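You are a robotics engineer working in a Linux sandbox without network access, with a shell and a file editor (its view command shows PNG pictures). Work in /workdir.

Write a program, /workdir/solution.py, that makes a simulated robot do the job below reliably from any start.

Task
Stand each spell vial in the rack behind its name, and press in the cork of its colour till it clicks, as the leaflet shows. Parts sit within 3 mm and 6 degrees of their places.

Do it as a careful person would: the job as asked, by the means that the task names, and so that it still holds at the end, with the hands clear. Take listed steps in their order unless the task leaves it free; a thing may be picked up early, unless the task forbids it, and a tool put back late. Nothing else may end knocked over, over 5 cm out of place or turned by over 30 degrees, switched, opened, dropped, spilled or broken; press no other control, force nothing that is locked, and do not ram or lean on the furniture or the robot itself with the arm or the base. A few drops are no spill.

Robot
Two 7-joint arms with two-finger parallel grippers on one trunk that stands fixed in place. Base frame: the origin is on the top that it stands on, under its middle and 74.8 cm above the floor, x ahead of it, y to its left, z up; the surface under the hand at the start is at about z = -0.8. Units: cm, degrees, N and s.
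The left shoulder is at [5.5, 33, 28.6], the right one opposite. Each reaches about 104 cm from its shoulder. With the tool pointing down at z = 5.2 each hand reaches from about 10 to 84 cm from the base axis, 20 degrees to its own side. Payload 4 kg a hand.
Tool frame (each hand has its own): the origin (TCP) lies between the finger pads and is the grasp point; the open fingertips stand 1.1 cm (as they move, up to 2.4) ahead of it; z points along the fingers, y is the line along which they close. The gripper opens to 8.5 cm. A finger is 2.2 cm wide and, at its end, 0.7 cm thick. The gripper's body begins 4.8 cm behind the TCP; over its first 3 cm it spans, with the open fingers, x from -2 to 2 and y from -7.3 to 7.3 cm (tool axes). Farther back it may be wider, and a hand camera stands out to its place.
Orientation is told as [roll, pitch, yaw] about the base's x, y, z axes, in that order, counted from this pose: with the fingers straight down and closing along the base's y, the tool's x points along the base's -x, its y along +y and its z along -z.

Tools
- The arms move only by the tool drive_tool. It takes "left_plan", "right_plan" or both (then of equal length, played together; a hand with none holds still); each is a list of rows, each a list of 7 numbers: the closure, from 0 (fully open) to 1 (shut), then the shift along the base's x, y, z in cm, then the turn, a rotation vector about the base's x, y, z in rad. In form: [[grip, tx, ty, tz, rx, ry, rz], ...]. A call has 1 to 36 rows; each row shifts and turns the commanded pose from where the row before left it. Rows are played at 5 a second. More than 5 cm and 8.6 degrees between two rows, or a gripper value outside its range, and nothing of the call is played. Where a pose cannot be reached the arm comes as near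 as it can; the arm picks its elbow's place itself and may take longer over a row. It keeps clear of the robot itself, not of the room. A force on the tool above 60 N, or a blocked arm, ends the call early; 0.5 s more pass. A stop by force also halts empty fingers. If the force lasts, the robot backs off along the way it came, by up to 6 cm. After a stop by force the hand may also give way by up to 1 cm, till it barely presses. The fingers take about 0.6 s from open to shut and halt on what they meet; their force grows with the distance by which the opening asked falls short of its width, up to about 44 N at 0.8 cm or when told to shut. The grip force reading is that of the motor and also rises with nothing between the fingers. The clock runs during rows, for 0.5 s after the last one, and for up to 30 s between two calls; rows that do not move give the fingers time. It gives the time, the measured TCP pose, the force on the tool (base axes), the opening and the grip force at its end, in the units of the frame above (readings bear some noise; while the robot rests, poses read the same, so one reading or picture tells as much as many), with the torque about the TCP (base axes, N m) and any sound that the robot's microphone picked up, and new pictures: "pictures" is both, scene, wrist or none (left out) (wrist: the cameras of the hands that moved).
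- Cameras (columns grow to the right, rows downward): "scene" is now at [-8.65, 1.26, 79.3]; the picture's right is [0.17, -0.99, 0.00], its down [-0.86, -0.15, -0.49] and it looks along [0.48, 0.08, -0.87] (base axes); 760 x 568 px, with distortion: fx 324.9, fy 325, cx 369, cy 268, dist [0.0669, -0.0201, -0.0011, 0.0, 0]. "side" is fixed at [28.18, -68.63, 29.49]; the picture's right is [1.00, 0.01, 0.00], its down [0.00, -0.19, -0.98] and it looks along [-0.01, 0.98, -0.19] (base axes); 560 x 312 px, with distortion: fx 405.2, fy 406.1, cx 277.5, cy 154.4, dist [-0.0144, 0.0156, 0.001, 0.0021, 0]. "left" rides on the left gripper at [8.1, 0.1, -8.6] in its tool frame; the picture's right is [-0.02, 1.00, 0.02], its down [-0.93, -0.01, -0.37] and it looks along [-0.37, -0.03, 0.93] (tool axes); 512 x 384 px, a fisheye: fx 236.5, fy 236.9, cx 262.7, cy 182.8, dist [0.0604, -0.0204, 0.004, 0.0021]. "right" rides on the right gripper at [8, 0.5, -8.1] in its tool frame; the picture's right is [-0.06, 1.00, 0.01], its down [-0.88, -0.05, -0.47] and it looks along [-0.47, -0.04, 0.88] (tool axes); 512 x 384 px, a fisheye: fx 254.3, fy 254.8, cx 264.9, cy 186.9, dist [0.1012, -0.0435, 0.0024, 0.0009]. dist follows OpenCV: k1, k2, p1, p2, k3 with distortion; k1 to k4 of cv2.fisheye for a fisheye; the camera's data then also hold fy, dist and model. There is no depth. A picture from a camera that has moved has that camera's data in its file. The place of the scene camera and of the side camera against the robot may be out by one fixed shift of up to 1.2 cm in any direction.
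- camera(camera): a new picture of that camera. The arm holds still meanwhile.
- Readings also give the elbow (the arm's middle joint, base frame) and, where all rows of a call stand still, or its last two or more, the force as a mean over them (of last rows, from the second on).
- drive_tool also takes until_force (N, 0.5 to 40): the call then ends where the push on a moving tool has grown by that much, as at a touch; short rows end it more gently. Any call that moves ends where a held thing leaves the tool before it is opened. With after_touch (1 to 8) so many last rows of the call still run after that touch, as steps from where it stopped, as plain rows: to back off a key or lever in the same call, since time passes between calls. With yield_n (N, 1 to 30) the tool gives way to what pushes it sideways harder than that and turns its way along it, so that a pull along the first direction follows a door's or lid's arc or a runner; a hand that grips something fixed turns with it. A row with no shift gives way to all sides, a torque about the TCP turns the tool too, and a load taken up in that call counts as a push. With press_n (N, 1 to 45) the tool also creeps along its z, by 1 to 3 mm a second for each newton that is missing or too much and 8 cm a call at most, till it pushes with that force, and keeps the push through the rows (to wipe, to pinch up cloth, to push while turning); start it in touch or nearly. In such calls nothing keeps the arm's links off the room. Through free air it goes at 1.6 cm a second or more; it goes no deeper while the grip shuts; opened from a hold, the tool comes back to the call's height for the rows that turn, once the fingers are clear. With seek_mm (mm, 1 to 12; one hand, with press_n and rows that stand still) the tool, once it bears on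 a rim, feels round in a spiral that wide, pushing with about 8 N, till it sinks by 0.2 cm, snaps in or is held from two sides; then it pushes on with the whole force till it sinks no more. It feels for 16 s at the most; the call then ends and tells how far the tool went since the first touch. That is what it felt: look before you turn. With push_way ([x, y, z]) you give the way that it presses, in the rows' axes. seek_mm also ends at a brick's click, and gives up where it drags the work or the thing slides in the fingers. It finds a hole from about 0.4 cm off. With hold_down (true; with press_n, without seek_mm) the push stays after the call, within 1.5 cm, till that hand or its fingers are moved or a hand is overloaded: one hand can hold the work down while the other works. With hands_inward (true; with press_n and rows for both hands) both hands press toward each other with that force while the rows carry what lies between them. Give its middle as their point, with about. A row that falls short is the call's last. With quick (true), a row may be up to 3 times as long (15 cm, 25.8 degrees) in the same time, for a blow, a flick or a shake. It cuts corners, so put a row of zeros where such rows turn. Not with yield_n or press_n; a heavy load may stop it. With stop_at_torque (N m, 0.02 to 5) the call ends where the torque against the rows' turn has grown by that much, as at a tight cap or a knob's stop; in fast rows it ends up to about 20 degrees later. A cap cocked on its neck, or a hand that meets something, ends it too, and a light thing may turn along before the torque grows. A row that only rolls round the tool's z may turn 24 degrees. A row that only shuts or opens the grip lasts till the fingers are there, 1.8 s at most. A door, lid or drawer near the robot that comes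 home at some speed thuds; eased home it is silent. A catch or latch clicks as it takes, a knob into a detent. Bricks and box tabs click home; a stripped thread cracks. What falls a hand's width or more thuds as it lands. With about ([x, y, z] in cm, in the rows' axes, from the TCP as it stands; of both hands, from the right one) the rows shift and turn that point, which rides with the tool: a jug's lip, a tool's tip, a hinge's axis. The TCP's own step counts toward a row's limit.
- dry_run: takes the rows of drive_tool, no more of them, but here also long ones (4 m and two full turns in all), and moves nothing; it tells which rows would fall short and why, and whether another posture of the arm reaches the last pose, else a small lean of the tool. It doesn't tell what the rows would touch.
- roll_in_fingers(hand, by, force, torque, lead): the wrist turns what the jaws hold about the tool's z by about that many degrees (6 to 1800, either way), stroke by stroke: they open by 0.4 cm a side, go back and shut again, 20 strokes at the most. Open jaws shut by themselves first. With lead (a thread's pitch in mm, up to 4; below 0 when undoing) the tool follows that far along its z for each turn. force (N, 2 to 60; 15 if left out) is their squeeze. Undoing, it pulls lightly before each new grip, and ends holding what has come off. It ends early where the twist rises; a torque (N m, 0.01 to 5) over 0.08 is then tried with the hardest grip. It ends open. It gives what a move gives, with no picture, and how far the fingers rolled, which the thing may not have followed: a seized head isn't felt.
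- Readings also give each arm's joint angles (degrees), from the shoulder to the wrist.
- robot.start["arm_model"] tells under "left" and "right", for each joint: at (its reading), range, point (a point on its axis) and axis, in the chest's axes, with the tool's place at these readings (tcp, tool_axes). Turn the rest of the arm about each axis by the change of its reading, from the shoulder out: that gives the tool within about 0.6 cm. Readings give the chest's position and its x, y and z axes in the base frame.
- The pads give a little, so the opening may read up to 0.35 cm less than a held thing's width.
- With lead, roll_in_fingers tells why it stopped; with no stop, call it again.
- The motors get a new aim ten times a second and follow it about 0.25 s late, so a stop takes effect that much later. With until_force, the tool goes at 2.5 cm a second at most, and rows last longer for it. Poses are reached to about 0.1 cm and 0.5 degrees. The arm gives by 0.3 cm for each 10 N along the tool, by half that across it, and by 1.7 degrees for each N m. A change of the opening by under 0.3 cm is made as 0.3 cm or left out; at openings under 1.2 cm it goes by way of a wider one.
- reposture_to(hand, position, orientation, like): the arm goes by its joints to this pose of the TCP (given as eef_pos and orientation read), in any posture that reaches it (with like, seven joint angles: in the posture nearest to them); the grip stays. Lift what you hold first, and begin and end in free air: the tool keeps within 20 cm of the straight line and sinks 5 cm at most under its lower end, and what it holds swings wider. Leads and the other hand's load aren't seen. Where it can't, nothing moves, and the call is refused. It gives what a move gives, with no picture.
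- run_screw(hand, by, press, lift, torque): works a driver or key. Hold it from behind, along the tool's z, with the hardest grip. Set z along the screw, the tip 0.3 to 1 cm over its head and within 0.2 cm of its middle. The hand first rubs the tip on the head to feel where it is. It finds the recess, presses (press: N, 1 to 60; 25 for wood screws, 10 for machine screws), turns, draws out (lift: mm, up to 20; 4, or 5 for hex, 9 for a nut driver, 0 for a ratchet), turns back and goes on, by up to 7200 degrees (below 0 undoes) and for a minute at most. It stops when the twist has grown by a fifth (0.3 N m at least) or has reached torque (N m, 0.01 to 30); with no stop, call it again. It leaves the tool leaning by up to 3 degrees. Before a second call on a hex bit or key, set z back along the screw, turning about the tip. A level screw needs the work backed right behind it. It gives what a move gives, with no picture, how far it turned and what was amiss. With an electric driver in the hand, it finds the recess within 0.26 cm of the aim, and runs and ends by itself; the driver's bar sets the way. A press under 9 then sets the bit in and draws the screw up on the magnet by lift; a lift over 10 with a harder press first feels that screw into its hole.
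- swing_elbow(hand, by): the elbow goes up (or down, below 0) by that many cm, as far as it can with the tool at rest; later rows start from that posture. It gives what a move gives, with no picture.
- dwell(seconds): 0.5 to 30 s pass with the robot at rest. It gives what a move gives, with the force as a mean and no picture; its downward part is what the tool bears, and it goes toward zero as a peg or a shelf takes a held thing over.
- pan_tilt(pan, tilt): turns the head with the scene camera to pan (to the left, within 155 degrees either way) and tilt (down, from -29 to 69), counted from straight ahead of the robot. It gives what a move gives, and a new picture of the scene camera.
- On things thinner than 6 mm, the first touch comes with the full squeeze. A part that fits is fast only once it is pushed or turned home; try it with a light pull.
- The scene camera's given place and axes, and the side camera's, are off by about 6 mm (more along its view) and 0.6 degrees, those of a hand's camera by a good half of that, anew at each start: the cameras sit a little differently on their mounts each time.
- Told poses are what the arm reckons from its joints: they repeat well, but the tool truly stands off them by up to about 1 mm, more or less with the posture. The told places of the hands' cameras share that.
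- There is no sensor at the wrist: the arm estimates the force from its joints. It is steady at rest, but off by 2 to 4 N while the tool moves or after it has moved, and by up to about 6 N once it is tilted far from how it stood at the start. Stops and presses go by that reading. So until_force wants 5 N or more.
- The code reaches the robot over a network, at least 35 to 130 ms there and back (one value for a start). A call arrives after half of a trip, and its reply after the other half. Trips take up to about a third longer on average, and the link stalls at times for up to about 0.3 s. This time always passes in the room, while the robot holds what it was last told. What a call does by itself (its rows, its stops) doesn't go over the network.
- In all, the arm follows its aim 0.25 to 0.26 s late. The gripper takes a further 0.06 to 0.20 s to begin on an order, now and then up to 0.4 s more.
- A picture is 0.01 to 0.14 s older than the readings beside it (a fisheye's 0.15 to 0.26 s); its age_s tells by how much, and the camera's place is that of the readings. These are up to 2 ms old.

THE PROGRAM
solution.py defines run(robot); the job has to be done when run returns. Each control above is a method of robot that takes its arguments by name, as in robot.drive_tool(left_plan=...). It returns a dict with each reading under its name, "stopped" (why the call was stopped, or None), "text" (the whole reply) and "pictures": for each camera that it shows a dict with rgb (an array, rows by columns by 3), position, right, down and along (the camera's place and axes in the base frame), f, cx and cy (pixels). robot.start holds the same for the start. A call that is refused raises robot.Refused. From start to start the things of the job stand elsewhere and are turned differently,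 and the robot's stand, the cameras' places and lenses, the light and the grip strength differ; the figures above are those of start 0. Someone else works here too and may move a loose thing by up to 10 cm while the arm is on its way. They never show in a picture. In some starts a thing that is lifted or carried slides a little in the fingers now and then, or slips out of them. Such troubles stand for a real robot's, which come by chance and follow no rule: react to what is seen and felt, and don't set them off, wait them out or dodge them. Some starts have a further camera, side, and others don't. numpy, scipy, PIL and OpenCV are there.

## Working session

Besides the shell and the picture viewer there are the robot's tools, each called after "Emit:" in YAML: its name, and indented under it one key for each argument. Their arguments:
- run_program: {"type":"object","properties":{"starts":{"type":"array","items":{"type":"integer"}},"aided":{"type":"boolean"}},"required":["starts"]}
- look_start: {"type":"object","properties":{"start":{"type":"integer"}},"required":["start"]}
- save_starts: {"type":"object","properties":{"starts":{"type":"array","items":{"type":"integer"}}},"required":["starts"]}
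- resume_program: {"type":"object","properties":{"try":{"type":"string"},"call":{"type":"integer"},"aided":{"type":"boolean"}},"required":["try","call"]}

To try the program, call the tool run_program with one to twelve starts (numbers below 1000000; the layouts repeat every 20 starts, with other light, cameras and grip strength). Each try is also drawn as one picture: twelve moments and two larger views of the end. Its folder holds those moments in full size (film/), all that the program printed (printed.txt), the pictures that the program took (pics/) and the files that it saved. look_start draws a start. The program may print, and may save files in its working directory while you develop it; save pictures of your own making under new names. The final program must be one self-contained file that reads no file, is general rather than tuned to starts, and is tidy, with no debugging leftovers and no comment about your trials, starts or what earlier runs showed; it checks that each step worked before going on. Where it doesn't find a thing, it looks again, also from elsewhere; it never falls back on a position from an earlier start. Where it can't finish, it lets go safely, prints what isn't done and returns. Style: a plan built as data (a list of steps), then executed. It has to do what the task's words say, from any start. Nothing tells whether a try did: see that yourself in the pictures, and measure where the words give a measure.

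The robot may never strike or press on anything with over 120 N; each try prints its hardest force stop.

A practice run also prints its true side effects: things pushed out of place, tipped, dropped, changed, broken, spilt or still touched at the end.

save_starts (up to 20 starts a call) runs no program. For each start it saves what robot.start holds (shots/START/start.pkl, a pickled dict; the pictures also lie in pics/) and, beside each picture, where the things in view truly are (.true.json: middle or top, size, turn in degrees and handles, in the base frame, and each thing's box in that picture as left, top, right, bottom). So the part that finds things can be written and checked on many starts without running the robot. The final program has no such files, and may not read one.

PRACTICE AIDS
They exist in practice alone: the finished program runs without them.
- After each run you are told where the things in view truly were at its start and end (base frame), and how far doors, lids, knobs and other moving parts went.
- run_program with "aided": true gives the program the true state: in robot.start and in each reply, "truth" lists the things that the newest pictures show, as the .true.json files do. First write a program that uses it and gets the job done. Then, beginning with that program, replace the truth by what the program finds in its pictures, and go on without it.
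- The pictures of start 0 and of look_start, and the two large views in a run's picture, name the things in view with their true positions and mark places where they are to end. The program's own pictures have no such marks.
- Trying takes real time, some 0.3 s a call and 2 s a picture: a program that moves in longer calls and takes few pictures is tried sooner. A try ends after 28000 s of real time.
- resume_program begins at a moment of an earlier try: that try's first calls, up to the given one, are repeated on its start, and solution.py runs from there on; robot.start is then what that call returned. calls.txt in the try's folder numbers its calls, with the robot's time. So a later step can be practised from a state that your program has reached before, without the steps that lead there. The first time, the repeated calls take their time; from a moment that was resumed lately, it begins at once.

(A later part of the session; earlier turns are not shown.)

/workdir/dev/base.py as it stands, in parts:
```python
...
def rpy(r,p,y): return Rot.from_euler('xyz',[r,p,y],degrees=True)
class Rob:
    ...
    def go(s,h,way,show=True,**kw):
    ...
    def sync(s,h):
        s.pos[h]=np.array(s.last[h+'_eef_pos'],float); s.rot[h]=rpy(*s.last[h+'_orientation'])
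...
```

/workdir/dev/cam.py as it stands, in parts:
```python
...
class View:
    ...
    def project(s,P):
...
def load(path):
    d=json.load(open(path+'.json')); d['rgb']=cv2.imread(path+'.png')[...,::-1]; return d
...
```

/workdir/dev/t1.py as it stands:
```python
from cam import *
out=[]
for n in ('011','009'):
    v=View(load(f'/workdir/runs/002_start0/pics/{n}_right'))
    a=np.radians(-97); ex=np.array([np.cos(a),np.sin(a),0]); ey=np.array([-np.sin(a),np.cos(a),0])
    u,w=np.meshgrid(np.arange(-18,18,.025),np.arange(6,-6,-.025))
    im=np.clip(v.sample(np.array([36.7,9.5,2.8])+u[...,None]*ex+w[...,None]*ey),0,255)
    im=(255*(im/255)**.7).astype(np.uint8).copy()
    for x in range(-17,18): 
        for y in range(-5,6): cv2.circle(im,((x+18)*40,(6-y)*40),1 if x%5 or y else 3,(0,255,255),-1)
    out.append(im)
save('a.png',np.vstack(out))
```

View /workdir/pics/a.png

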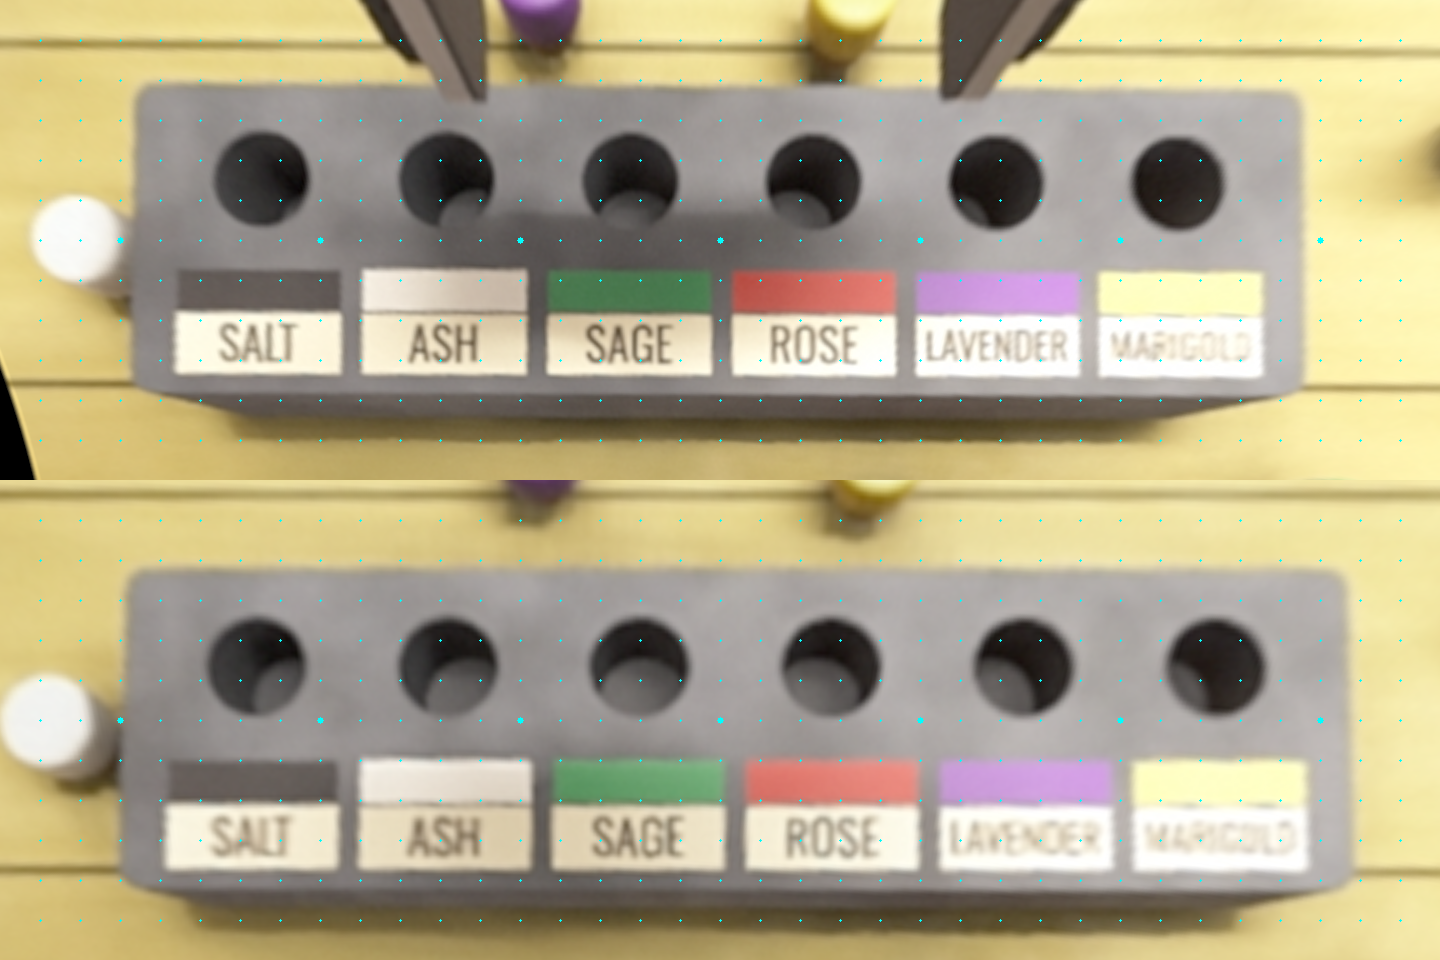

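```bash
cd /workdir && cat dev/base.py > solution.py; cat >> solution.py <<'EOF'
def run(robot):
    R=Rob(robot)
    h='right'
    T={t['name']:t for t in robot.start['truth']}
    S=[(None,)]*3
    def look(p,r=None): return R.go(h,[(p,r)]+S,pictures='wrist')
    look([38,10,20],rpy(0,0,-7))
    look([38,10,9],rpy(0,0,-7))
    look([36,16,13],rpy(0,0,50))
    look([36,2,13],rpy(0,0,-65))
    look([35,10,13],rpy(0,20,-7))
    look([33,10,11],rpy(0,-25,-7))
    robot.camera(camera='right')
    a=np.radians(T['vial rack']['yaw']); ex=np.array([np.cos(a),np.sin(a)]); ey=np.array([-np.sin(a),np.cos(a)])
    c=np.array(T['vial rack']['centre'][:2])
    v=T['marigold vial']['centre'][:2]
    look([*v,14],rpy(0,0,0))
    look([*v,9],rpy(0,-30,0))
    look([v[0]-4,v[1],6],rpy(0,-40,0))
    look([*v,9],rpy(0,0,0))
    look([*v,5.5],rpy(0,0,0))
    for g in (0.3,0.5,0.6,0.65):
        R.go(h,[(None,None,g)]+S,pictures='wrist')
    R.go(h,[(None,None,0.76)]+S,pictures='wrist')
    robot.camera(camera='side')
    look([*v,11])
    hole=c+12.5*ex+1.6*ey
    look([*hole,11])
    look([*hole,9.6])
    r=R.go(h,[([*hole,5.0],None,None,0.3)],until_force=8,pictures='wrist'); print(r['text'])
    R.sync(h)
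    r=R.go(h,S,press_n=10,seek_mm=5,pictures='wrist'); print(r['text']); print(r.keys())
    R.sync(h)
    R.go(h,[(None,None,0.5)]+S,pictures='wrist')
    r=look([*hole,12]); print([t for t in r['truth'] if t['name'] in('marigold vial','vial rack')])
    vial=[t for t in r['truth'] if t['name'] in('marigold vial',)][0]
    v=T['yellow cork']['centre'][:2]
    look([*v,12])
    look([*v,5])
    look([*v,2.2])
    R.go(h,[(None,None,1)]+S,pictures='wrist')
    robot.camera(camera='side')
    look([*v,12])
    hole=vial['centre'][:2]; top=vial['foot_top_z'][1]
    look([*hole,12])
    look([*hole,top+3.4])
    robot.camera(camera='side')
    for i in range(9):
        r=R.go(h,[(R.pos[h]-[0,0,.3],None,None,0.15)]+S,pictures='wrist' if i%2 else 'none')
        print([l for l in r['text'].split('\n') if not l.startswith(('left_','right_','chest','head'))])
        if r['stopped'] or abs(r['right_contact_force'][2])>45: break
    robot.camera(camera='side')
    R.sync(h)
    R.go(h,[(None,None,0.5)]+S,pictures='wrist')
    r=look([*hole,14]); print([t for t in r['truth'] if t['name'] in('marigold vial','vial rack','yellow cork')])
    R.go(h,[(None,None,1)]+S,pictures='wrist')
    r=R.go(h,[([*hole,top+1],None,None,0.3)],until_force=6,pictures='wrist'); R.sync(h)
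    r=R.go(h,S*4,press_n=45,pictures='wrist'); print(r['text']); R.sync(h)
    r=look([*hole,14]); print([t for t in r['truth'] if t['name'] in('marigold vial','vial rack','yellow cork')])
    R.go(h,[(None,None,0)]+S)
    look([hole[0]-3,hole[1],9],rpy(0,-40,0))
    robot.camera(camera='side')
EOF
```

```text
(no output)
```

Emit:
run_program:
  starts: [0]
  aided: true

```text
start 0: the program ran to its end; ended at 113 s after 53 calls; force stops 0; side effects: none; picture: runs/003_start0/film.png
truly, at the start (base frame, cm): salt vial middle [28.2, 35.5, 2.9], turned -138.0 degrees; ash vial middle [46.6, -9.9, 2.9], turned -94.0 degrees; sage vial middle [20.3, 30.4, 2.9], turned 67.0 degrees; rose vial middle [17.6, 1.4, 2.9], turned 91.0 degrees; lavender vial middle [48.6, 35.0, 2.9], turned -146.0 degrees; marigold vial middle [38.4, -16.5, 2.9], turned 162.0 degrees; black cork middle [18.8, 13.3, 0.4], turned -99.0 degrees; white cork middle [39.6, 28.3, 0.4], turned -112.0 degrees; green cork middle [26.7, -8.1, 0.4], turned -114.0 degrees; red cork middle [27.9, 4.6, 0.4], turned -86.0 degrees; purple cork middle [46.1, 13.9, 0.4], turned -90.0 degrees; yellow cork middle [44.5, 4.4, 0.4], turned 30.0 degrees; vial rack middle [36.7, 9.5, 1.0], turned -97.0 degrees; leaflet middle [63.5, 3.8, 12.4], turned -97.0 degrees
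truly, at the end (base frame, cm): salt vial middle [28.2, 35.5, 2.9], turned -138.0 degrees; ash vial middle [46.6, -9.9, 2.9], turned -94.0 degrees; sage vial middle [20.3, 30.4, 2.9], turned 67.0 degrees; rose vial middle [17.6, 1.4, 2.9], turned 91.0 degrees; lavender vial middle [48.6, 35.0, 2.9], turned -146.0 degrees; marigold vial middle [38.4, -16.5, 2.9], turned 165.0 degrees; black cork middle [18.8, 13.3, 0.4], turned -99.0 degrees; white cork middle [39.6, 28.3, 0.4], turned -112.0 degrees; green cork middle [26.7, -8.1, 0.4], turned -114.0 degrees; red cork middle [27.9, 4.6, 0.4], turned -86.0 degrees; purple cork middle [46.1, 13.9, 0.4], turned -90.0 degrees; yellow cork middle [38.4, -16.5, 6.8], turned 34.0 degrees; candle cup middle [27.1, -39.3, 0.4], turned -102.0 degrees; votive candle middle [38.8, -42.0, 0.9], turned -64.0 degrees; vial rack middle [36.7, 9.5, 1.0], turned -97.0 degrees; leaflet middle [63.5, 3.8, 12.4], turned -97.0 degrees
ze': [32.0, 8.5, 3.6], 'yaw': -97.0, 'tilt': 0, 'foot_top_z': [-0.8, 2.8]}]
102.2 right cmd [ 38.4 -16.5  14. ] at [38.35, -16.61, 12.49] [-0.1, 8.3, -0.1] F [0.0, 0.7, -0.7] gap 0.0 35.3 q [-21.1, 64.2, -88.8, 108.8, 57.3, 81.7, 95.7] None
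104.5 right cmd [ 38.4 -16.5   7.7] at [38.43, -16.56, 10.48] [-0.1, 8.3, -0.1] F [-0.9, -0.4, 1.8] gap 0.0 34.2 q [-20.6, 66.2, -87.2, 109.9, 59.8, 80.4, 94.6] stopped in row 9 (right hand): the force on the tool changed by as much as was asked; the commanded pose now lies on the row's line, as far along as the tool got
107.5 right cmd [ 38.43 -16.56  10.48] at [38.48, -16.42, 10.4] [0.0, 6.8, -0.2] F [-0.9, -4.1, 45.6] gap 0.0 34.2 q [-20.5, 65.5, -87.0, 111.1, 60.9, 79.1, 93.4] None
time: 107.5
left_eef_pos: [26.42, 37.63, 31.32]
left_orientation: [0.0, -0.1, 0.2]
left_contact_force: [0.1, -0.2, -0.4]
left_mean force: [0.09, -0.16, -0.32]
left_ft_torque: [-0.06, 0.07, -0.04]
left_finger_gap: 8.53
left_grasp_force: 0.0
left_joint angles: [-87.0, -23.7, -46.0, 115.5, -17.1, 81.8, -134.2]
left_elbow: [4.4, 15.71, 66.91]
right_eef_pos: [38.48, -16.42, 10.4]
right_orientation: [0.0, 6.8, -0.2]
right_contact_force: [-0.9, -4.1, 45.6]
right_mean force: [-0.87, -3.6, 39.5]
right_ft_torque: [0.11, -0.63, 0.01]
right_finger_gap: 0.0
right_grasp_force: 34.2
right_joint angles: [-20.5, 65.5, -87.0, 111.1, 60.9, 79.1, 93.4]
right_elbow: [41.2, -47.4, 46.6]
right joints allow a turn about the tool's z of: [360.0, -90.0]
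chest position: [-0.01, 0.01, 28.59]
chest axes: [[1.0, 0.0, 0.0006], [0.0, 1.0, -0.0002], [-0.0006, 0.0002, 1.0]]
head pan, tilt: [9.8, 60.7]
108.9 right cmd [ 38.4 -16.5  14. ] at [38.05, -16.72, 12.01] [-0.2, 8.3, -0.2] F [0.1, 0.3, 0.3] gap 0.0 34.9 q [-21.1, 64.1, -88.2, 109.7, 57.6, 80.9, 95.1] None
[{'name': 'marigold vial', 'centre': [38.4, -16.5, 2.9], 'size': [2.5, 2.5, 7.5], 'yaw': 165.0, 'tilt': 0, 'foot_top_z': [-0.8, 6.7]}, {'name': 'yellow cork', 'centre': [38.4, -16.5, 6.8], 'size': [2.6, 2.6, 2.4], 'yaw': 34.0, 'tilt': 0, 'foot_top_z': [5.6, 8.0]}, {'name': 'vial rack', 'centre': [36.7, 9.5, 1.0], 'size': [32.0, 8.5, 3.6], 'yaw': -97.0, 'tilt': 0, 'foot_top_z': [-0.8, 2.8]}]
110.9 right cmd [ 38.4 -16.5  14. ] at [38.05, -16.72, 12.0] [-0.2, 8.3, -0.2] F [-0.2, 0.2, 0.5] gap 8.48 0.0 q [-21.1, 64.1, -88.2, 109.7, 57.6, 80.9, 95.1] None
112.8 right cmd [ 35.4 -16.5   9. ] at [35.71, -16.62, 8.24] [0.1, -27.9, -0.1] F [-0.2, -1.1, -1.9] gap 8.48 0.0 q [0.2, 50.6, -72.1, 145.2, 98.1, 70.3, 35.0] None
```

```bash
cd /workdir/runs/003_start0; grep -v -E "^(left_|right_|chest|head|time)" printed.txt | cut -c1-260 | sed 's/right cmd//' | head -90; ls pics | grep png | tr '\n' ' '
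```

```text
2.0  [38. 10. 20.] at [37.99, 9.97, 20.02] [-0.1, 0.1, -6.9] F [-1.3, -0.6, -0.5] gap 8.53 0.0 q [51.7, 35.7, -2.6, 76.4, 1.6, 68.0, 118.7] None
3.8  [38. 10.  9.] at [37.99, 9.95, 8.98] [-0.1, 0.1, -6.9] F [-0.5, -0.8, 0.5] gap 8.53 0.1 q [52.1, 43.3, -1.8, 84.6, 1.6, 52.2, 118.7] None
6.5  [36. 16. 13.] at [35.99, 15.93, 12.97] [0.0, 0.0, 49.8] F [0.1, -1.3, 0.0] gap 8.53 0.0 q [49.7, 46.0, -16.8, 72.7, 13.5, 63.2, 162.1] None
10.7  [36.  2. 13.] at [35.99, 2.02, 13.04] [0.0, -0.2, -65.1] F [-0.4, -0.9, -0.9] gap 8.53 0.1 q [58.8, 32.0, 13.9, 98.9, -9.2, 50.3, 73.9] None
13.5  [35. 10. 13.] at [35.02, 9.96, 13.01] [0.0, 20.0, -7.2] F [0.8, -0.2, 0.9] gap 8.53 0.0 q [41.6, 46.5, -9.1, 73.9, -10.4, 71.7, 128.6] None
15.9  [33. 10. 11.] at [33.06, 10.01, 11.03] [-0.1, -24.7, -7.3] F [-0.1, -1.5, -2.1] gap 8.53 0.0 q [84.1, 37.8, 18.1, 100.2, 20.8, 39.8, 86.9] None
18.6  [ 38.4 -16.5  14. ] at [38.4, -16.51, 14.06] [0.1, 0.0, 0.0] F [-0.7, -0.2, 0.1] gap 8.53 0.0 q [24.8, 20.8, -2.4, 116.1, 1.2, 43.1, 152.0] None
24.2  [ 38.4 -16.5   9. ] at [38.45, -16.49, 9.03] [-0.1, -29.8, -0.2] F [-0.5, -0.4, -1.9] gap 8.53 0.0 q [-3.4, 52.5, -74.3, 142.3, 99.0, 73.4, 40.1] None
25.4  [ 34.4 -16.5   6. ] at [37.7, -16.5, 8.45] [-0.1, -31.7, -0.3] F [0.2, -0.5, -1.7] gap 8.53 0.1 q [-1.0, 63.3, -82.0, 144.9, 99.7, 89.3, 35.3] None
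27.8  [ 38.4 -16.5   9. ] at [41.73, -16.47, 11.48] [-0.4, 8.2, -0.1] F [-0.2, -0.2, -0.1] gap 8.53 0.1 q [-19.9, 68.7, -89.4, 103.4, 61.2, 86.1, 98.2] None
29.2  [ 38.4 -16.5   5.5] at [41.72, -16.49, 7.98] [-0.4, 8.2, -0.1] F [-0.9, -0.1, 1.2] gap 8.53 0.1 q [-19.6, 72.2, -87.0, 105.4, 65.3, 83.8, 96.6] None
31.0  [ 38.4 -16.5   5.5] at [41.73, -16.48, 8.01] [-0.1, 8.2, -0.1] F [-0.1, 0.5, 0.8] gap 6.05 0.0 q [-19.8, 72.2, -87.1, 105.4, 65.3, 83.6, 96.8] None
32.8  [ 38.4 -16.5   5.5] at [41.73, -16.48, 8.01] [-0.1, 8.2, -0.1] F [-0.1, 0.4, 1.1] gap 4.24 0.0 q [-19.8, 72.2, -87.1, 105.4, 65.3, 83.6, 96.8] None
34.8  [ 38.4 -16.5   5.5] at [41.73, -16.48, 8.0] [-0.1, 8.2, -0.1] F [-0.1, 0.1, 0.8] gap 3.43 0.0 q [-19.8, 72.2, -87.1, 105.4, 65.3, 83.6, 96.8] None
36.4  [ 38.4 -16.5   5.5] at [41.73, -16.48, 8.0] [-0.1, 8.2, -0.1] F [0.0, 0.2, 1.3] gap 3.05 0.1 q [-19.8, 72.2, -87.1, 105.4, 65.3, 83.6, 96.8] None
38.0  [ 38.4 -16.5   5.5] at [41.73, -16.48, 8.0] [-0.1, 8.2, -0.1] F [-0.1, 0.2, 1.2] gap 2.05 0.2 q [-19.8, 72.2, -87.1, 105.4, 65.3, 83.6, 96.8] None
39.6  [ 38.4 -16.5  11. ] at [41.71, -16.48, 13.51] [-0.1, 8.2, -0.1] F [-0.2, -0.4, -0.2] gap 2.05 0.1 q [-20.4, 67.6, -91.8, 102.2, 59.6, 88.2, 98.7] None
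41.4  [36.76 -3.1  11.  ] at [40.05, -3.09, 13.53] [0.0, 8.2, -0.1] F [-0.2, -1.4, -0.9] gap 2.05 0.1 q [-0.5, 67.6, -87.4, 91.5, 59.4, 87.1, 90.5] None
42.8  [36.76 -3.1   9.6 ] at [40.08, -3.04, 12.1] [-0.1, 8.2, -0.1] F [-0.8, 0.0, 1.7] gap 2.05 0.0 q [-0.4, 68.6, -86.2, 92.3, 60.5, 85.7, 90.2] None
46.6  [36.76 -3.1   5.  ] at [40.1, -3.1, 7.48] [-0.1, 8.2, -0.1] F [0.3, -1.5, 1.2] gap 2.05 0.0 q [-0.2, 72.5, -83.2, 94.7, 64.7, 81.9, 88.9] None
right joints allow a turn about the tool's z of: [360.0, -90.0]
65.2  [40.1  -3.1   7.48] at [40.07, -2.56, 5.12] [0.4, 8.4, 0.3] F [-4.6, -0.3, 11.0] gap 2.05 0.3 q [0.6, 72.9, -79.2, 95.0, 65.0, 77.7, 89.7] None
right joints allow a turn about the tool's z of: [360.0, -90.0]
the right tool went since the first touch: [0.3, 0.43, -0.03]
dict_keys(['stopped', 'text', 'time', 'left_eef_pos', 'left_orientation', 'left_contact_force', 'left_mean force', 'left_ft_torque', 'left_finger_gap', 'left_grasp_force', 'left_joint angles', 'left_elbow', 'right_eef_pos', 'right_orientation', 'right_contact_
67.2  [40.07 -2.56  5.12] at [40.07, -2.59, 5.11] [0.4, 8.5, 0.3] F [-0.4, -0.4, 0.4] gap 4.21 0.0 q [0.5, 73.0, -79.2, 95.0, 64.9, 77.7, 89.9] None
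68.8  [36.76 -3.1  12.  ] at [36.98, -3.3, 11.53] [-0.1, 8.4, -0.3] F [-0.1, -0.5, 0.5] gap 4.21 0.0 q [-0.4, 66.2, -84.2, 97.8, 58.5, 81.1, 86.5] None
[{'name': 'marigold vial', 'centre': [38.4, -16.5, 2.9], 'size': [2.5, 2.5, 7.5], 'yaw': 162.0, 'tilt': 0, 'foot_top_z': [-0.8, 6.7]}, {'name': 'vial rack', 'centre': [36.7, 9.5, 1.0], 'size': [32.0, 8.5, 3.6], 'yaw': -97.0, 'tilt': 0, 'foot_top_z': [-0.8, 2.8
70.5  [44.5  4.4 12. ] at [44.71, 4.29, 11.57] [-0.1, 8.3, -0.2] F [0.2, -2.1, -0.3] gap 4.21 0.1 q [10.5, 70.4, -80.5, 73.5, 60.3, 88.2, 98.3] None
72.2  [44.5  4.4  5. ] at [44.72, 4.26, 4.55] [-0.1, 8.3, -0.2] F [0.4, -0.5, 1.1] gap 4.21 0.1 q [10.3, 76.1, -77.4, 76.7, 65.1, 82.3, 96.8] None
73.7  [44.5  4.4  2.2] at [44.69, 4.21, 1.7] [-0.1, 8.3, -0.2] F [-0.7, -0.8, 0.4] gap 4.21 0.0 q [10.4, 78.1, -75.5, 77.5, 66.6, 79.7, 96.5] None
75.5  [44.5  4.4  2.2] at [44.69, 4.21, 1.7] [-0.1, 8.3, -0.2] F [-0.7, -0.9, 0.5] gap 2.57 43.7 q [10.4, 78.1, -75.5, 77.5, 66.6, 79.7, 96.5] None
77.3  [44.5  4.4 12. ] at [44.7, 4.23, 11.56] [-0.1, 8.3, -0.2] F [-1.0, 1.3, 0.0] gap 2.57 44.1 q [10.5, 70.4, -80.5, 73.6, 60.3, 88.2, 98.3] None
79.5  [ 38.4 -16.5  12. ] at [38.57, -16.65, 11.55] [-0.1, 8.3, -0.2] F [-0.3, -0.2, 0.4] gap 2.51 44.2 q [-21.0, 65.5, -88.3, 109.1, 58.7, 81.5, 95.2] None
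80.9  [ 38.4 -16.5  10.1] at [38.58, -16.66, 9.66] [-0.1, 8.3, -0.2] F [-0.5, 0.7, 1.6] gap 2.51 44.3 q [-20.6, 66.9, -86.4, 110.2, 60.8, 79.7, 94.5] None
82.8  [ 38.4 -16.5   9.8] at [38.59, -16.66, 9.36] [-0.1, 8.3, -0.2] F [-0.4, -0.1, 2.0] gap 2.51 43.9 q [-20.5, 67.2, -86.0, 110.3, 61.2, 79.4, 94.4] None
['time: 82.8', "right joints allow a turn about the tool's z of: [360.0, -90.0]"]
84.6  [ 38.4 -16.5   9.5] at [38.62, -16.64, 9.08] [-0.1, 8.3, -0.2] F [-0.2, -0.7, 1.9] gap 2.51 44.1 q [-20.4, 67.4, -85.7, 110.4, 61.5, 79.1, 94.4] None
['time: 84.6', "right joints allow a turn about the tool's z of: [360.0, -90.0]"]
86.4  [ 38.4 -16.5   9.2] at [38.61, -16.6, 8.88] [0.0, 8.3, -0.2] F [-0.6, -0.4, 4.2] gap 2.51 44.2 q [-20.4, 67.5, -85.5, 110.6, 61.7, 78.8, 94.2] None
['time: 86.4', "right joints allow a turn about the tool's z of: [360.0, -90.0]"]
88.2  [ 38.4 -16.5   8.9] at [38.63, -16.58, 8.78] [0.0, 8.3, -0.2] F [-1.4, -0.6, 8.6] gap 2.51 43.9 q [-20.4, 67.6, -85.4, 110.6, 61.8, 78.7, 94.3] None
['time: 88.2', "right joints allow a turn about the tool's z of: [360.0, -90.0]"]
90.0  [ 38.4 -16.5   8.6] at [38.61, -16.59, 8.58] [0.0, 8.2, -0.2] F [-0.2, -0.7, 10.5] gap 2.51 43.7 q [-20.2, 67.7, -85.1, 110.7, 62.1, 78.5, 94.1] None
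['time: 90.0', "right joints allow a turn about the tool's z of: [360.0, -90.0]"]
91.7  [ 38.4 -16.5   8.3] at [38.62, -16.58, 8.56] [-0.1, 8.2, -0.2] F [-0.6, -2.1, 18.2] gap 2.51 43.5 q [-20.2, 67.7, -85.1, 110.7, 62.1, 78.5, 94.1] None
['time: 91.7', "right joints allow a turn about the tool's z of: [360.0, -90.0]"]
93.3  [ 38.4 -16.5   8. ] at [38.62, -16.59, 8.55] [0.0, 8.2, -0.1] F [-2.0, -1.2, 25.2] gap 2.51 43.9 q [-20.3, 67.7, -85.1, 110.7, 62.1, 78.4, 94.2] None
['time: 93.3', "right joints allow a turn about the tool's z of: [360.0, -90.0]"]
94.9  [ 38.4 -16.5   7.7] at [38.63, -16.58, 8.5] [0.0, 8.1, -0.1] F [-3.3, -1.1, 30.2] gap 2.51 43.7 q [-20.2, 67.7, -84.9, 110.8, 62.2, 78.3, 94.1] None
['time: 94.9', "right joints allow a turn about the tool's z of: [360.0, -90.0]", 'heard: snap']
96.5  [ 38.4 -16.5   7.4] at [38.62, -16.56, 8.49] [0.0, 8.0, -0.1] F [-3.6, -2.3, 36.8] gap 2.51 43.8 q [-20.2, 68.2, -85.5, 110.9, 62.6, 78.9, 93.7] None
['time: 96.5', "right joints allow a turn about the tool's z of: [360.0, -90.0]"]
98.9  [ 38.62 -16.56   8.49] at [38.62, -16.59, 8.48] [-0.1, 8.0, -0.1] F [0.1, -0.5, 0.8] gap 4.29 0.0 q [-20.2, 68.0, -85.3, 110.9, 62.6, 78.7, 93.7] None
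100.5  [ 38.4 -16.5  14. ] at [38.36, -16.61, 12.5] [-0.1, 8.3, -0.1] F [0.1, 0.8, -0.6] gap 4.29 0.0 q [-21.1, 64.1, -88.8, 108.8, 57.3, 81.8, 95.7] None
[{'name': 'marigold vial', 'centre': [38.4, -16.6, 2.9], 'size': [2.5, 2.5, 7.5], 'yaw': 165.0, 'tilt': 0, 'foot_top_z': [-0.8, 6.7]}, {'name': 'yellow cork', 'centre': [38.4, -16.6, 6.8], 'size': [2.6, 2.6, 2.4], 'yaw': 34.0, 'tilt': 0, 'foot_top_z': [5.6, 8.
102.2  [ 38.4 -16.5  14. ] at [38.35, -16.61, 12.49] [-0.1, 8.3, -0.1] F [0.0, 0.7, -0.7] gap 0.0 35.3 q [-21.1, 64.2, -88.8, 108.8, 57.3, 81.7, 95.7] None
104.5  [ 38.4 -16.5   7.7] at [38.43, -16.56, 10.48] [-0.1, 8.3, -0.1] F [-0.9, -0.4, 1.8] gap 0.0 34.2 q [-20.6, 66.2, -87.2, 109.9, 59.8, 80.4, 94.6] stopped in row 9 (right hand): the force on the tool changed by as much as was asked; the commanded
107.5  [ 38.43 -16.56  10.48] at [38.48, -16.42, 10.4] [0.0, 6.8, -0.2] F [-0.9, -4.1, 45.6] gap 0.0 34.2 q [-20.5, 65.5, -87.0, 111.1, 60.9, 79.1, 93.4] None
right joints allow a turn about the tool's z of: [360.0, -90.0]
108.9  [ 38.4 -16.5  14. ] at [38.05, -16.72, 12.01] [-0.2, 8.3, -0.2] F [0.1, 0.3, 0.3] gap 0.0 34.9 q [-21.1, 64.1, -88.2, 109.7, 57.6, 80.9, 95.1] None
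[{'name': 'marigold vial', 'centre': [38.4, -16.5, 2.9], 'size': [2.5, 2.5, 7.5], 'yaw': 165.0, 'tilt': 0, 'foot_top_z': [-0.8, 6.7]}, {'name': 'yellow cork', 'centre': [38.4, -16.5, 6.8], 'size': [2.6, 2.6, 2.4], 'yaw': 34.0, 'tilt': 0, 'foot_top_z': [5.6, 8.
110.9  [ 38.4 -16.5  14. ] at [38.05, -16.72, 12.0] [-0.2, 8.3, -0.2] F [-0.2, 0.2, 0.5] gap 8.48 0.0 q [-21.1, 64.1, -88.2, 109.7, 57.6, 80.9, 95.1] None
112.8  [ 35.4 -16.5   9. ] at [35.71, -16.62, 8.24] [0.1, -27.9, -0.1] F [-0.2, -1.1, -1.9] gap 8.48 0.0 q [0.2, 50.6, -72.1, 145.2, 98.1, 70.3, 35.0] None
000_left.png 000_right.png 000_scene.png 000_side.png 001_right.png 002_right.png 003_right.png 005_right.png 006_right.png 008_right.png 009_right.png 010_right.png 012_right.png 014_right.png 015_right.png 016_right.png 017_right.png 019_right.png 020_right.png 021_right.png 023_right.png 024_side.png 025_right.png 026_right.png 028_right.png 029_right.png 031_right.png 033_right.png 034_right.png 035_right.png 037_right.png 038_right.png 039_right.png 040_side.png 041_right.png 043_right.png 044_right.png 045_side.png 048_right.png 050_right.png 053_right.png 056_right.png 058_side.png 059_right.png 061_right.png 062_right.png 063_right.png 065_right.png 066_right.png 069_right.png 070_side.png 
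```

```bash
cd /workdir/dev && sed -i "s/for n in ('011','009')/for n in ('002','003','008')/; s/002_start0/003_start0/" t1.py && python3 t1.py
```

```text
(no output)
```

View /workdir/pics/a.png

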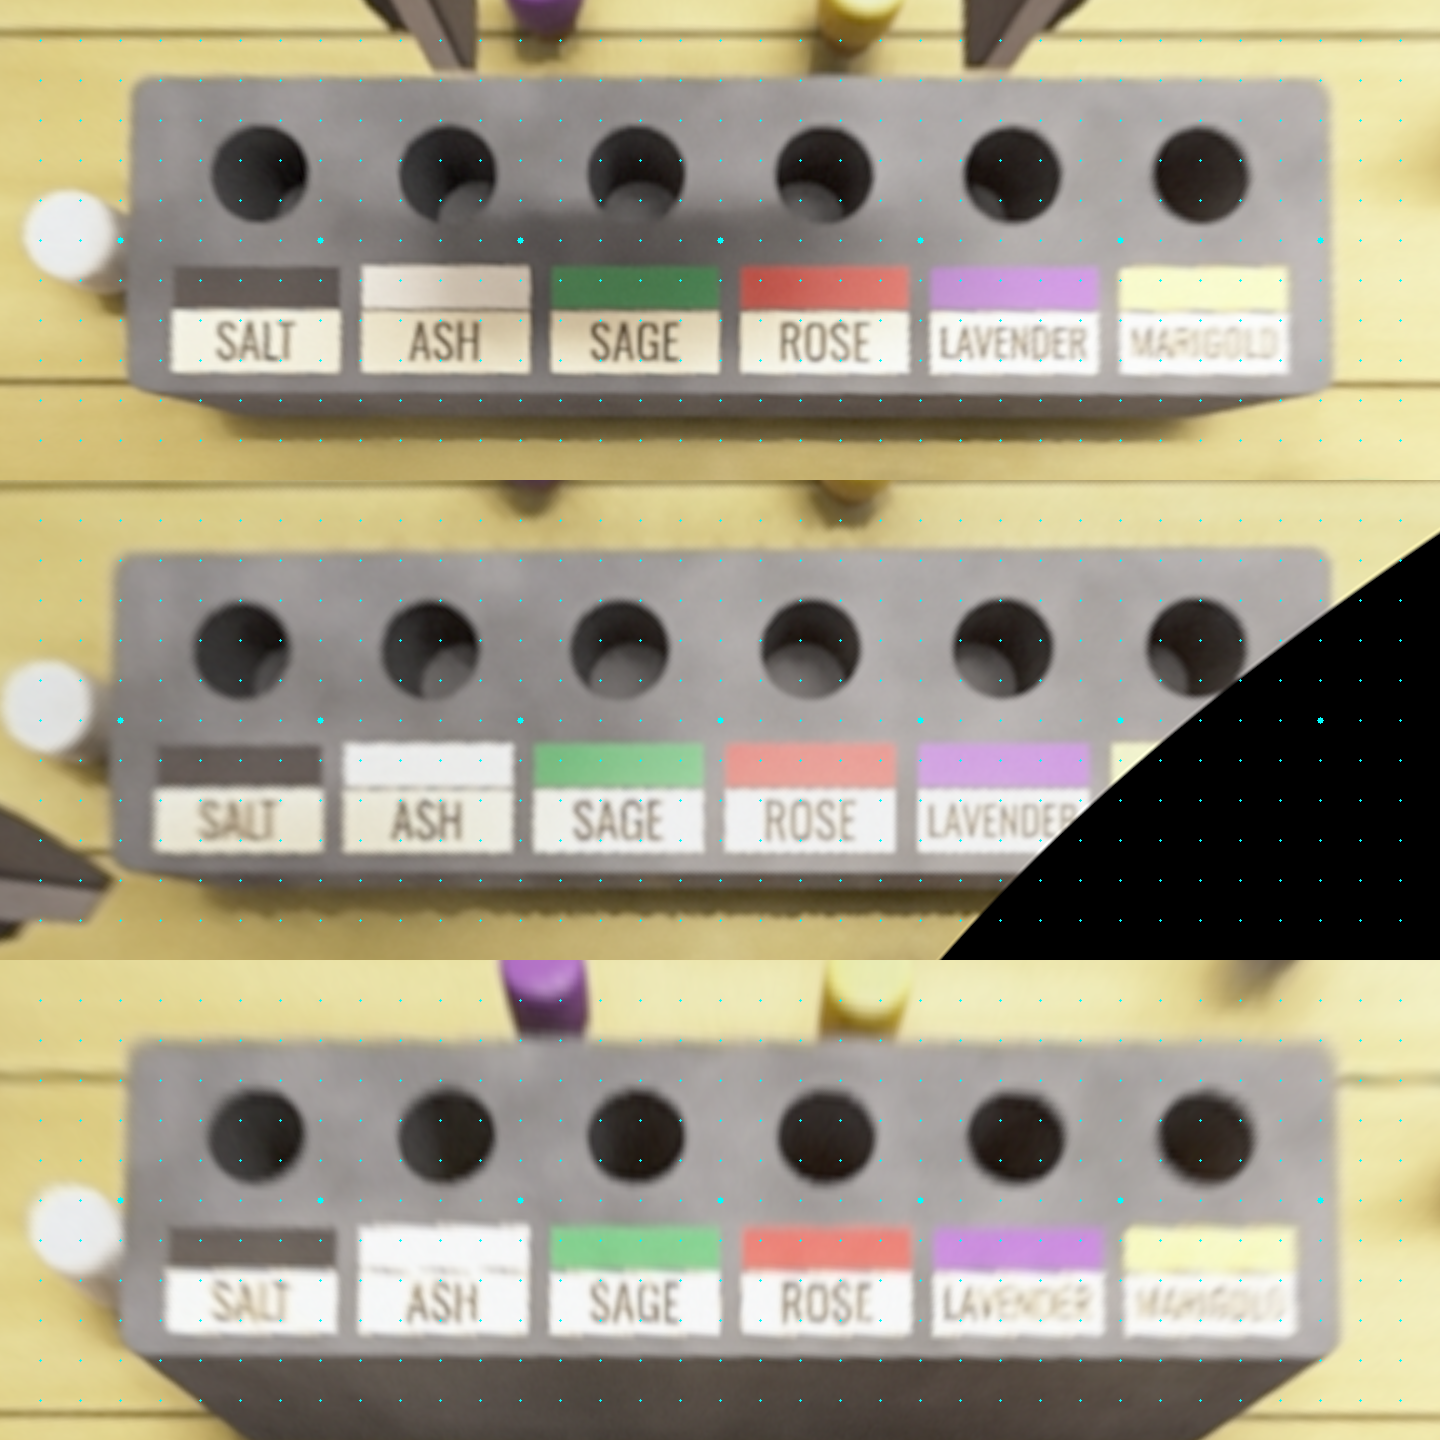

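```bash
cd /workdir/dev && cat > t2.py <<'EOF'
from cam import *
import copy,sys
from scipy.optimize import least_squares
from scipy.spatial.transform import Rotation as Rot
V=[View(load(f'/workdir/runs/003_start0/pics/{n}_right')) for n in ('001','002','003','005','006','008','010')]
names='x y z yaw pitch hv hr lv0 lv1 lw cv back bias L front'.split()
g0=[36.7,9.5,2.8,-97,4.75,1.65,1.22,-3.33,-1.75,2.13,-0.65,4.05,0,15.1,-3.9]
def model(g):
    x,y,z,yaw,pitch,hv,hr,lv0,lv1,lw,cv,back,bias,L,front=g
    P=[];N=[] # N points to bright side
    for i in range(6):
        u=(i-2.5)*pitch
        for a in np.linspace(-.4,np.pi+.4,14): P.append([u+hr*np.cos(a),hv+hr*np.sin(a)]);N.append([np.cos(a),np.sin(a)])
        for s in np.linspace(-1.7,1.7,5):
            P.append([u+s,lv0]);N.append([0,1])
            if i in(0,2,3): P.append([u+s,lv1]);N.append([0,-1])
            if i in(1,5): P.append([u+s,cv]);N.append([0,-1])
            P.append([u+s,back]);N.append([0,1])
        for s in (-.4,0,.4):
            for sg in(-1,1): P.append([u+sg*lw,(lv0+lv1)/2+s]);N.append([-sg,0])
    for s in np.linspace(-3,3,7):
        for sg in (-1,1): P.append([sg*L,s]);N.append([sg,0])
    a=np.radians(yaw);M=np.array([[np.cos(a),np.sin(a),0],[-np.sin(a),np.cos(a),0]])
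    return np.array(P)@M+[x,y,z],np.array(N)@M
def adj(v,c):
    w=copy.copy(v); w.p=v.p+v.R@c[:3]; w.R=v.R@Rot.from_rotvec(np.radians(c[3:6])).as_matrix(); w.f=v.f*(1+c[6]); w.c=v.c+c[7:9]; return w
for freeint in (0,1):
  x=np.r_[np.zeros(9),g0]
  for it,reach in enumerate((7,6,4,3,2,2)):
    P,N=model(x[9:]);obs=[]
    for v in V:
        w=adj(v,x); uv=w.project(P); T=np.cross(N,[0,0,1]); t=w.project(P+.01*T)-uv; n=np.c_[-t[:,1],t[:,0]]; n/=np.linalg.norm(n,axis=1,keepdims=True)
        n*=np.sign(((w.project(P+.01*N)-uv)*n).sum(1))[:,None]
        s=np.arange(-reach-1,reach+1.01,.125); q=(uv[:,None]+s[None,:,None]*n[:,None]).astype(np.float32)
        lin=(v.rgb.mean(2)/255)
        pr=cv2.remap(cv2.GaussianBlur(lin,(0,0),.6),q[...,0],q[...,1],cv2.INTER_CUBIC)
        gr=pr[:,16:]-pr[:,:-16]; k=gr.argmax(1); ok=(gr.max(1)>.04)&(k>0)&(k<gr.shape[1]-1)&(pr.min(1)>0.01)
        obs.append((ok,uv+s[8:-8][k][:,None]*n,n))
    def res(x):
        P,N=model(x[9:])
        r=[(((adj(v,x).project(P)-m)*n).sum(1)+x[9+12])[ok] for v,(ok,m,n) in zip(V,obs)]
        return np.concatenate(r+[x[6:9]*([1e4,100,100] if not freeint else [1,.01,.01])])
    o=least_squares(res,x,loss='cauchy',f_scale=reach/6); x=o.x
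  print(np.median(abs(o.fun)),len(o.fun),x[:9].round(3),dict(zip(names,x[9:].round(3).tolist())))
EOF
python3 t2.py
```

```text
0.1624761845670644 1276 [ 0.197 -0.318 -1.036 -0.962  0.154  0.037 -0.    -0.    -0.   ] {'x': 39.559, 'y': 9.108, 'z': 2.809, 'yaw': -97.136, 'pitch': 5.002, 'hv': -1.214, 'hr': 1.345, 'lv0': -6.483, 'lv1': -4.917, 'lw': 2.183, 'cv': -3.718, 'back': 1.471, 'bias': -0.54, 'L': 16.046, 'front': -3.9}
0.14390694720581632 1287 [ 0.178 -0.334 -0.942 -0.914 -0.098  0.03  -0.004 -1.322 -0.358] {'x': 39.197, 'y': 9.149, 'z': 2.81, 'yaw': -97.132, 'pitch': 5.001, 'hv': -0.855, 'hr': 1.347, 'lv0': -6.12, 'lv1': -4.558, 'lw': 2.18, 'cv': -3.359, 'back': 1.832, 'bias': -0.552, 'L': 16.06, 'front': -3.9}
```

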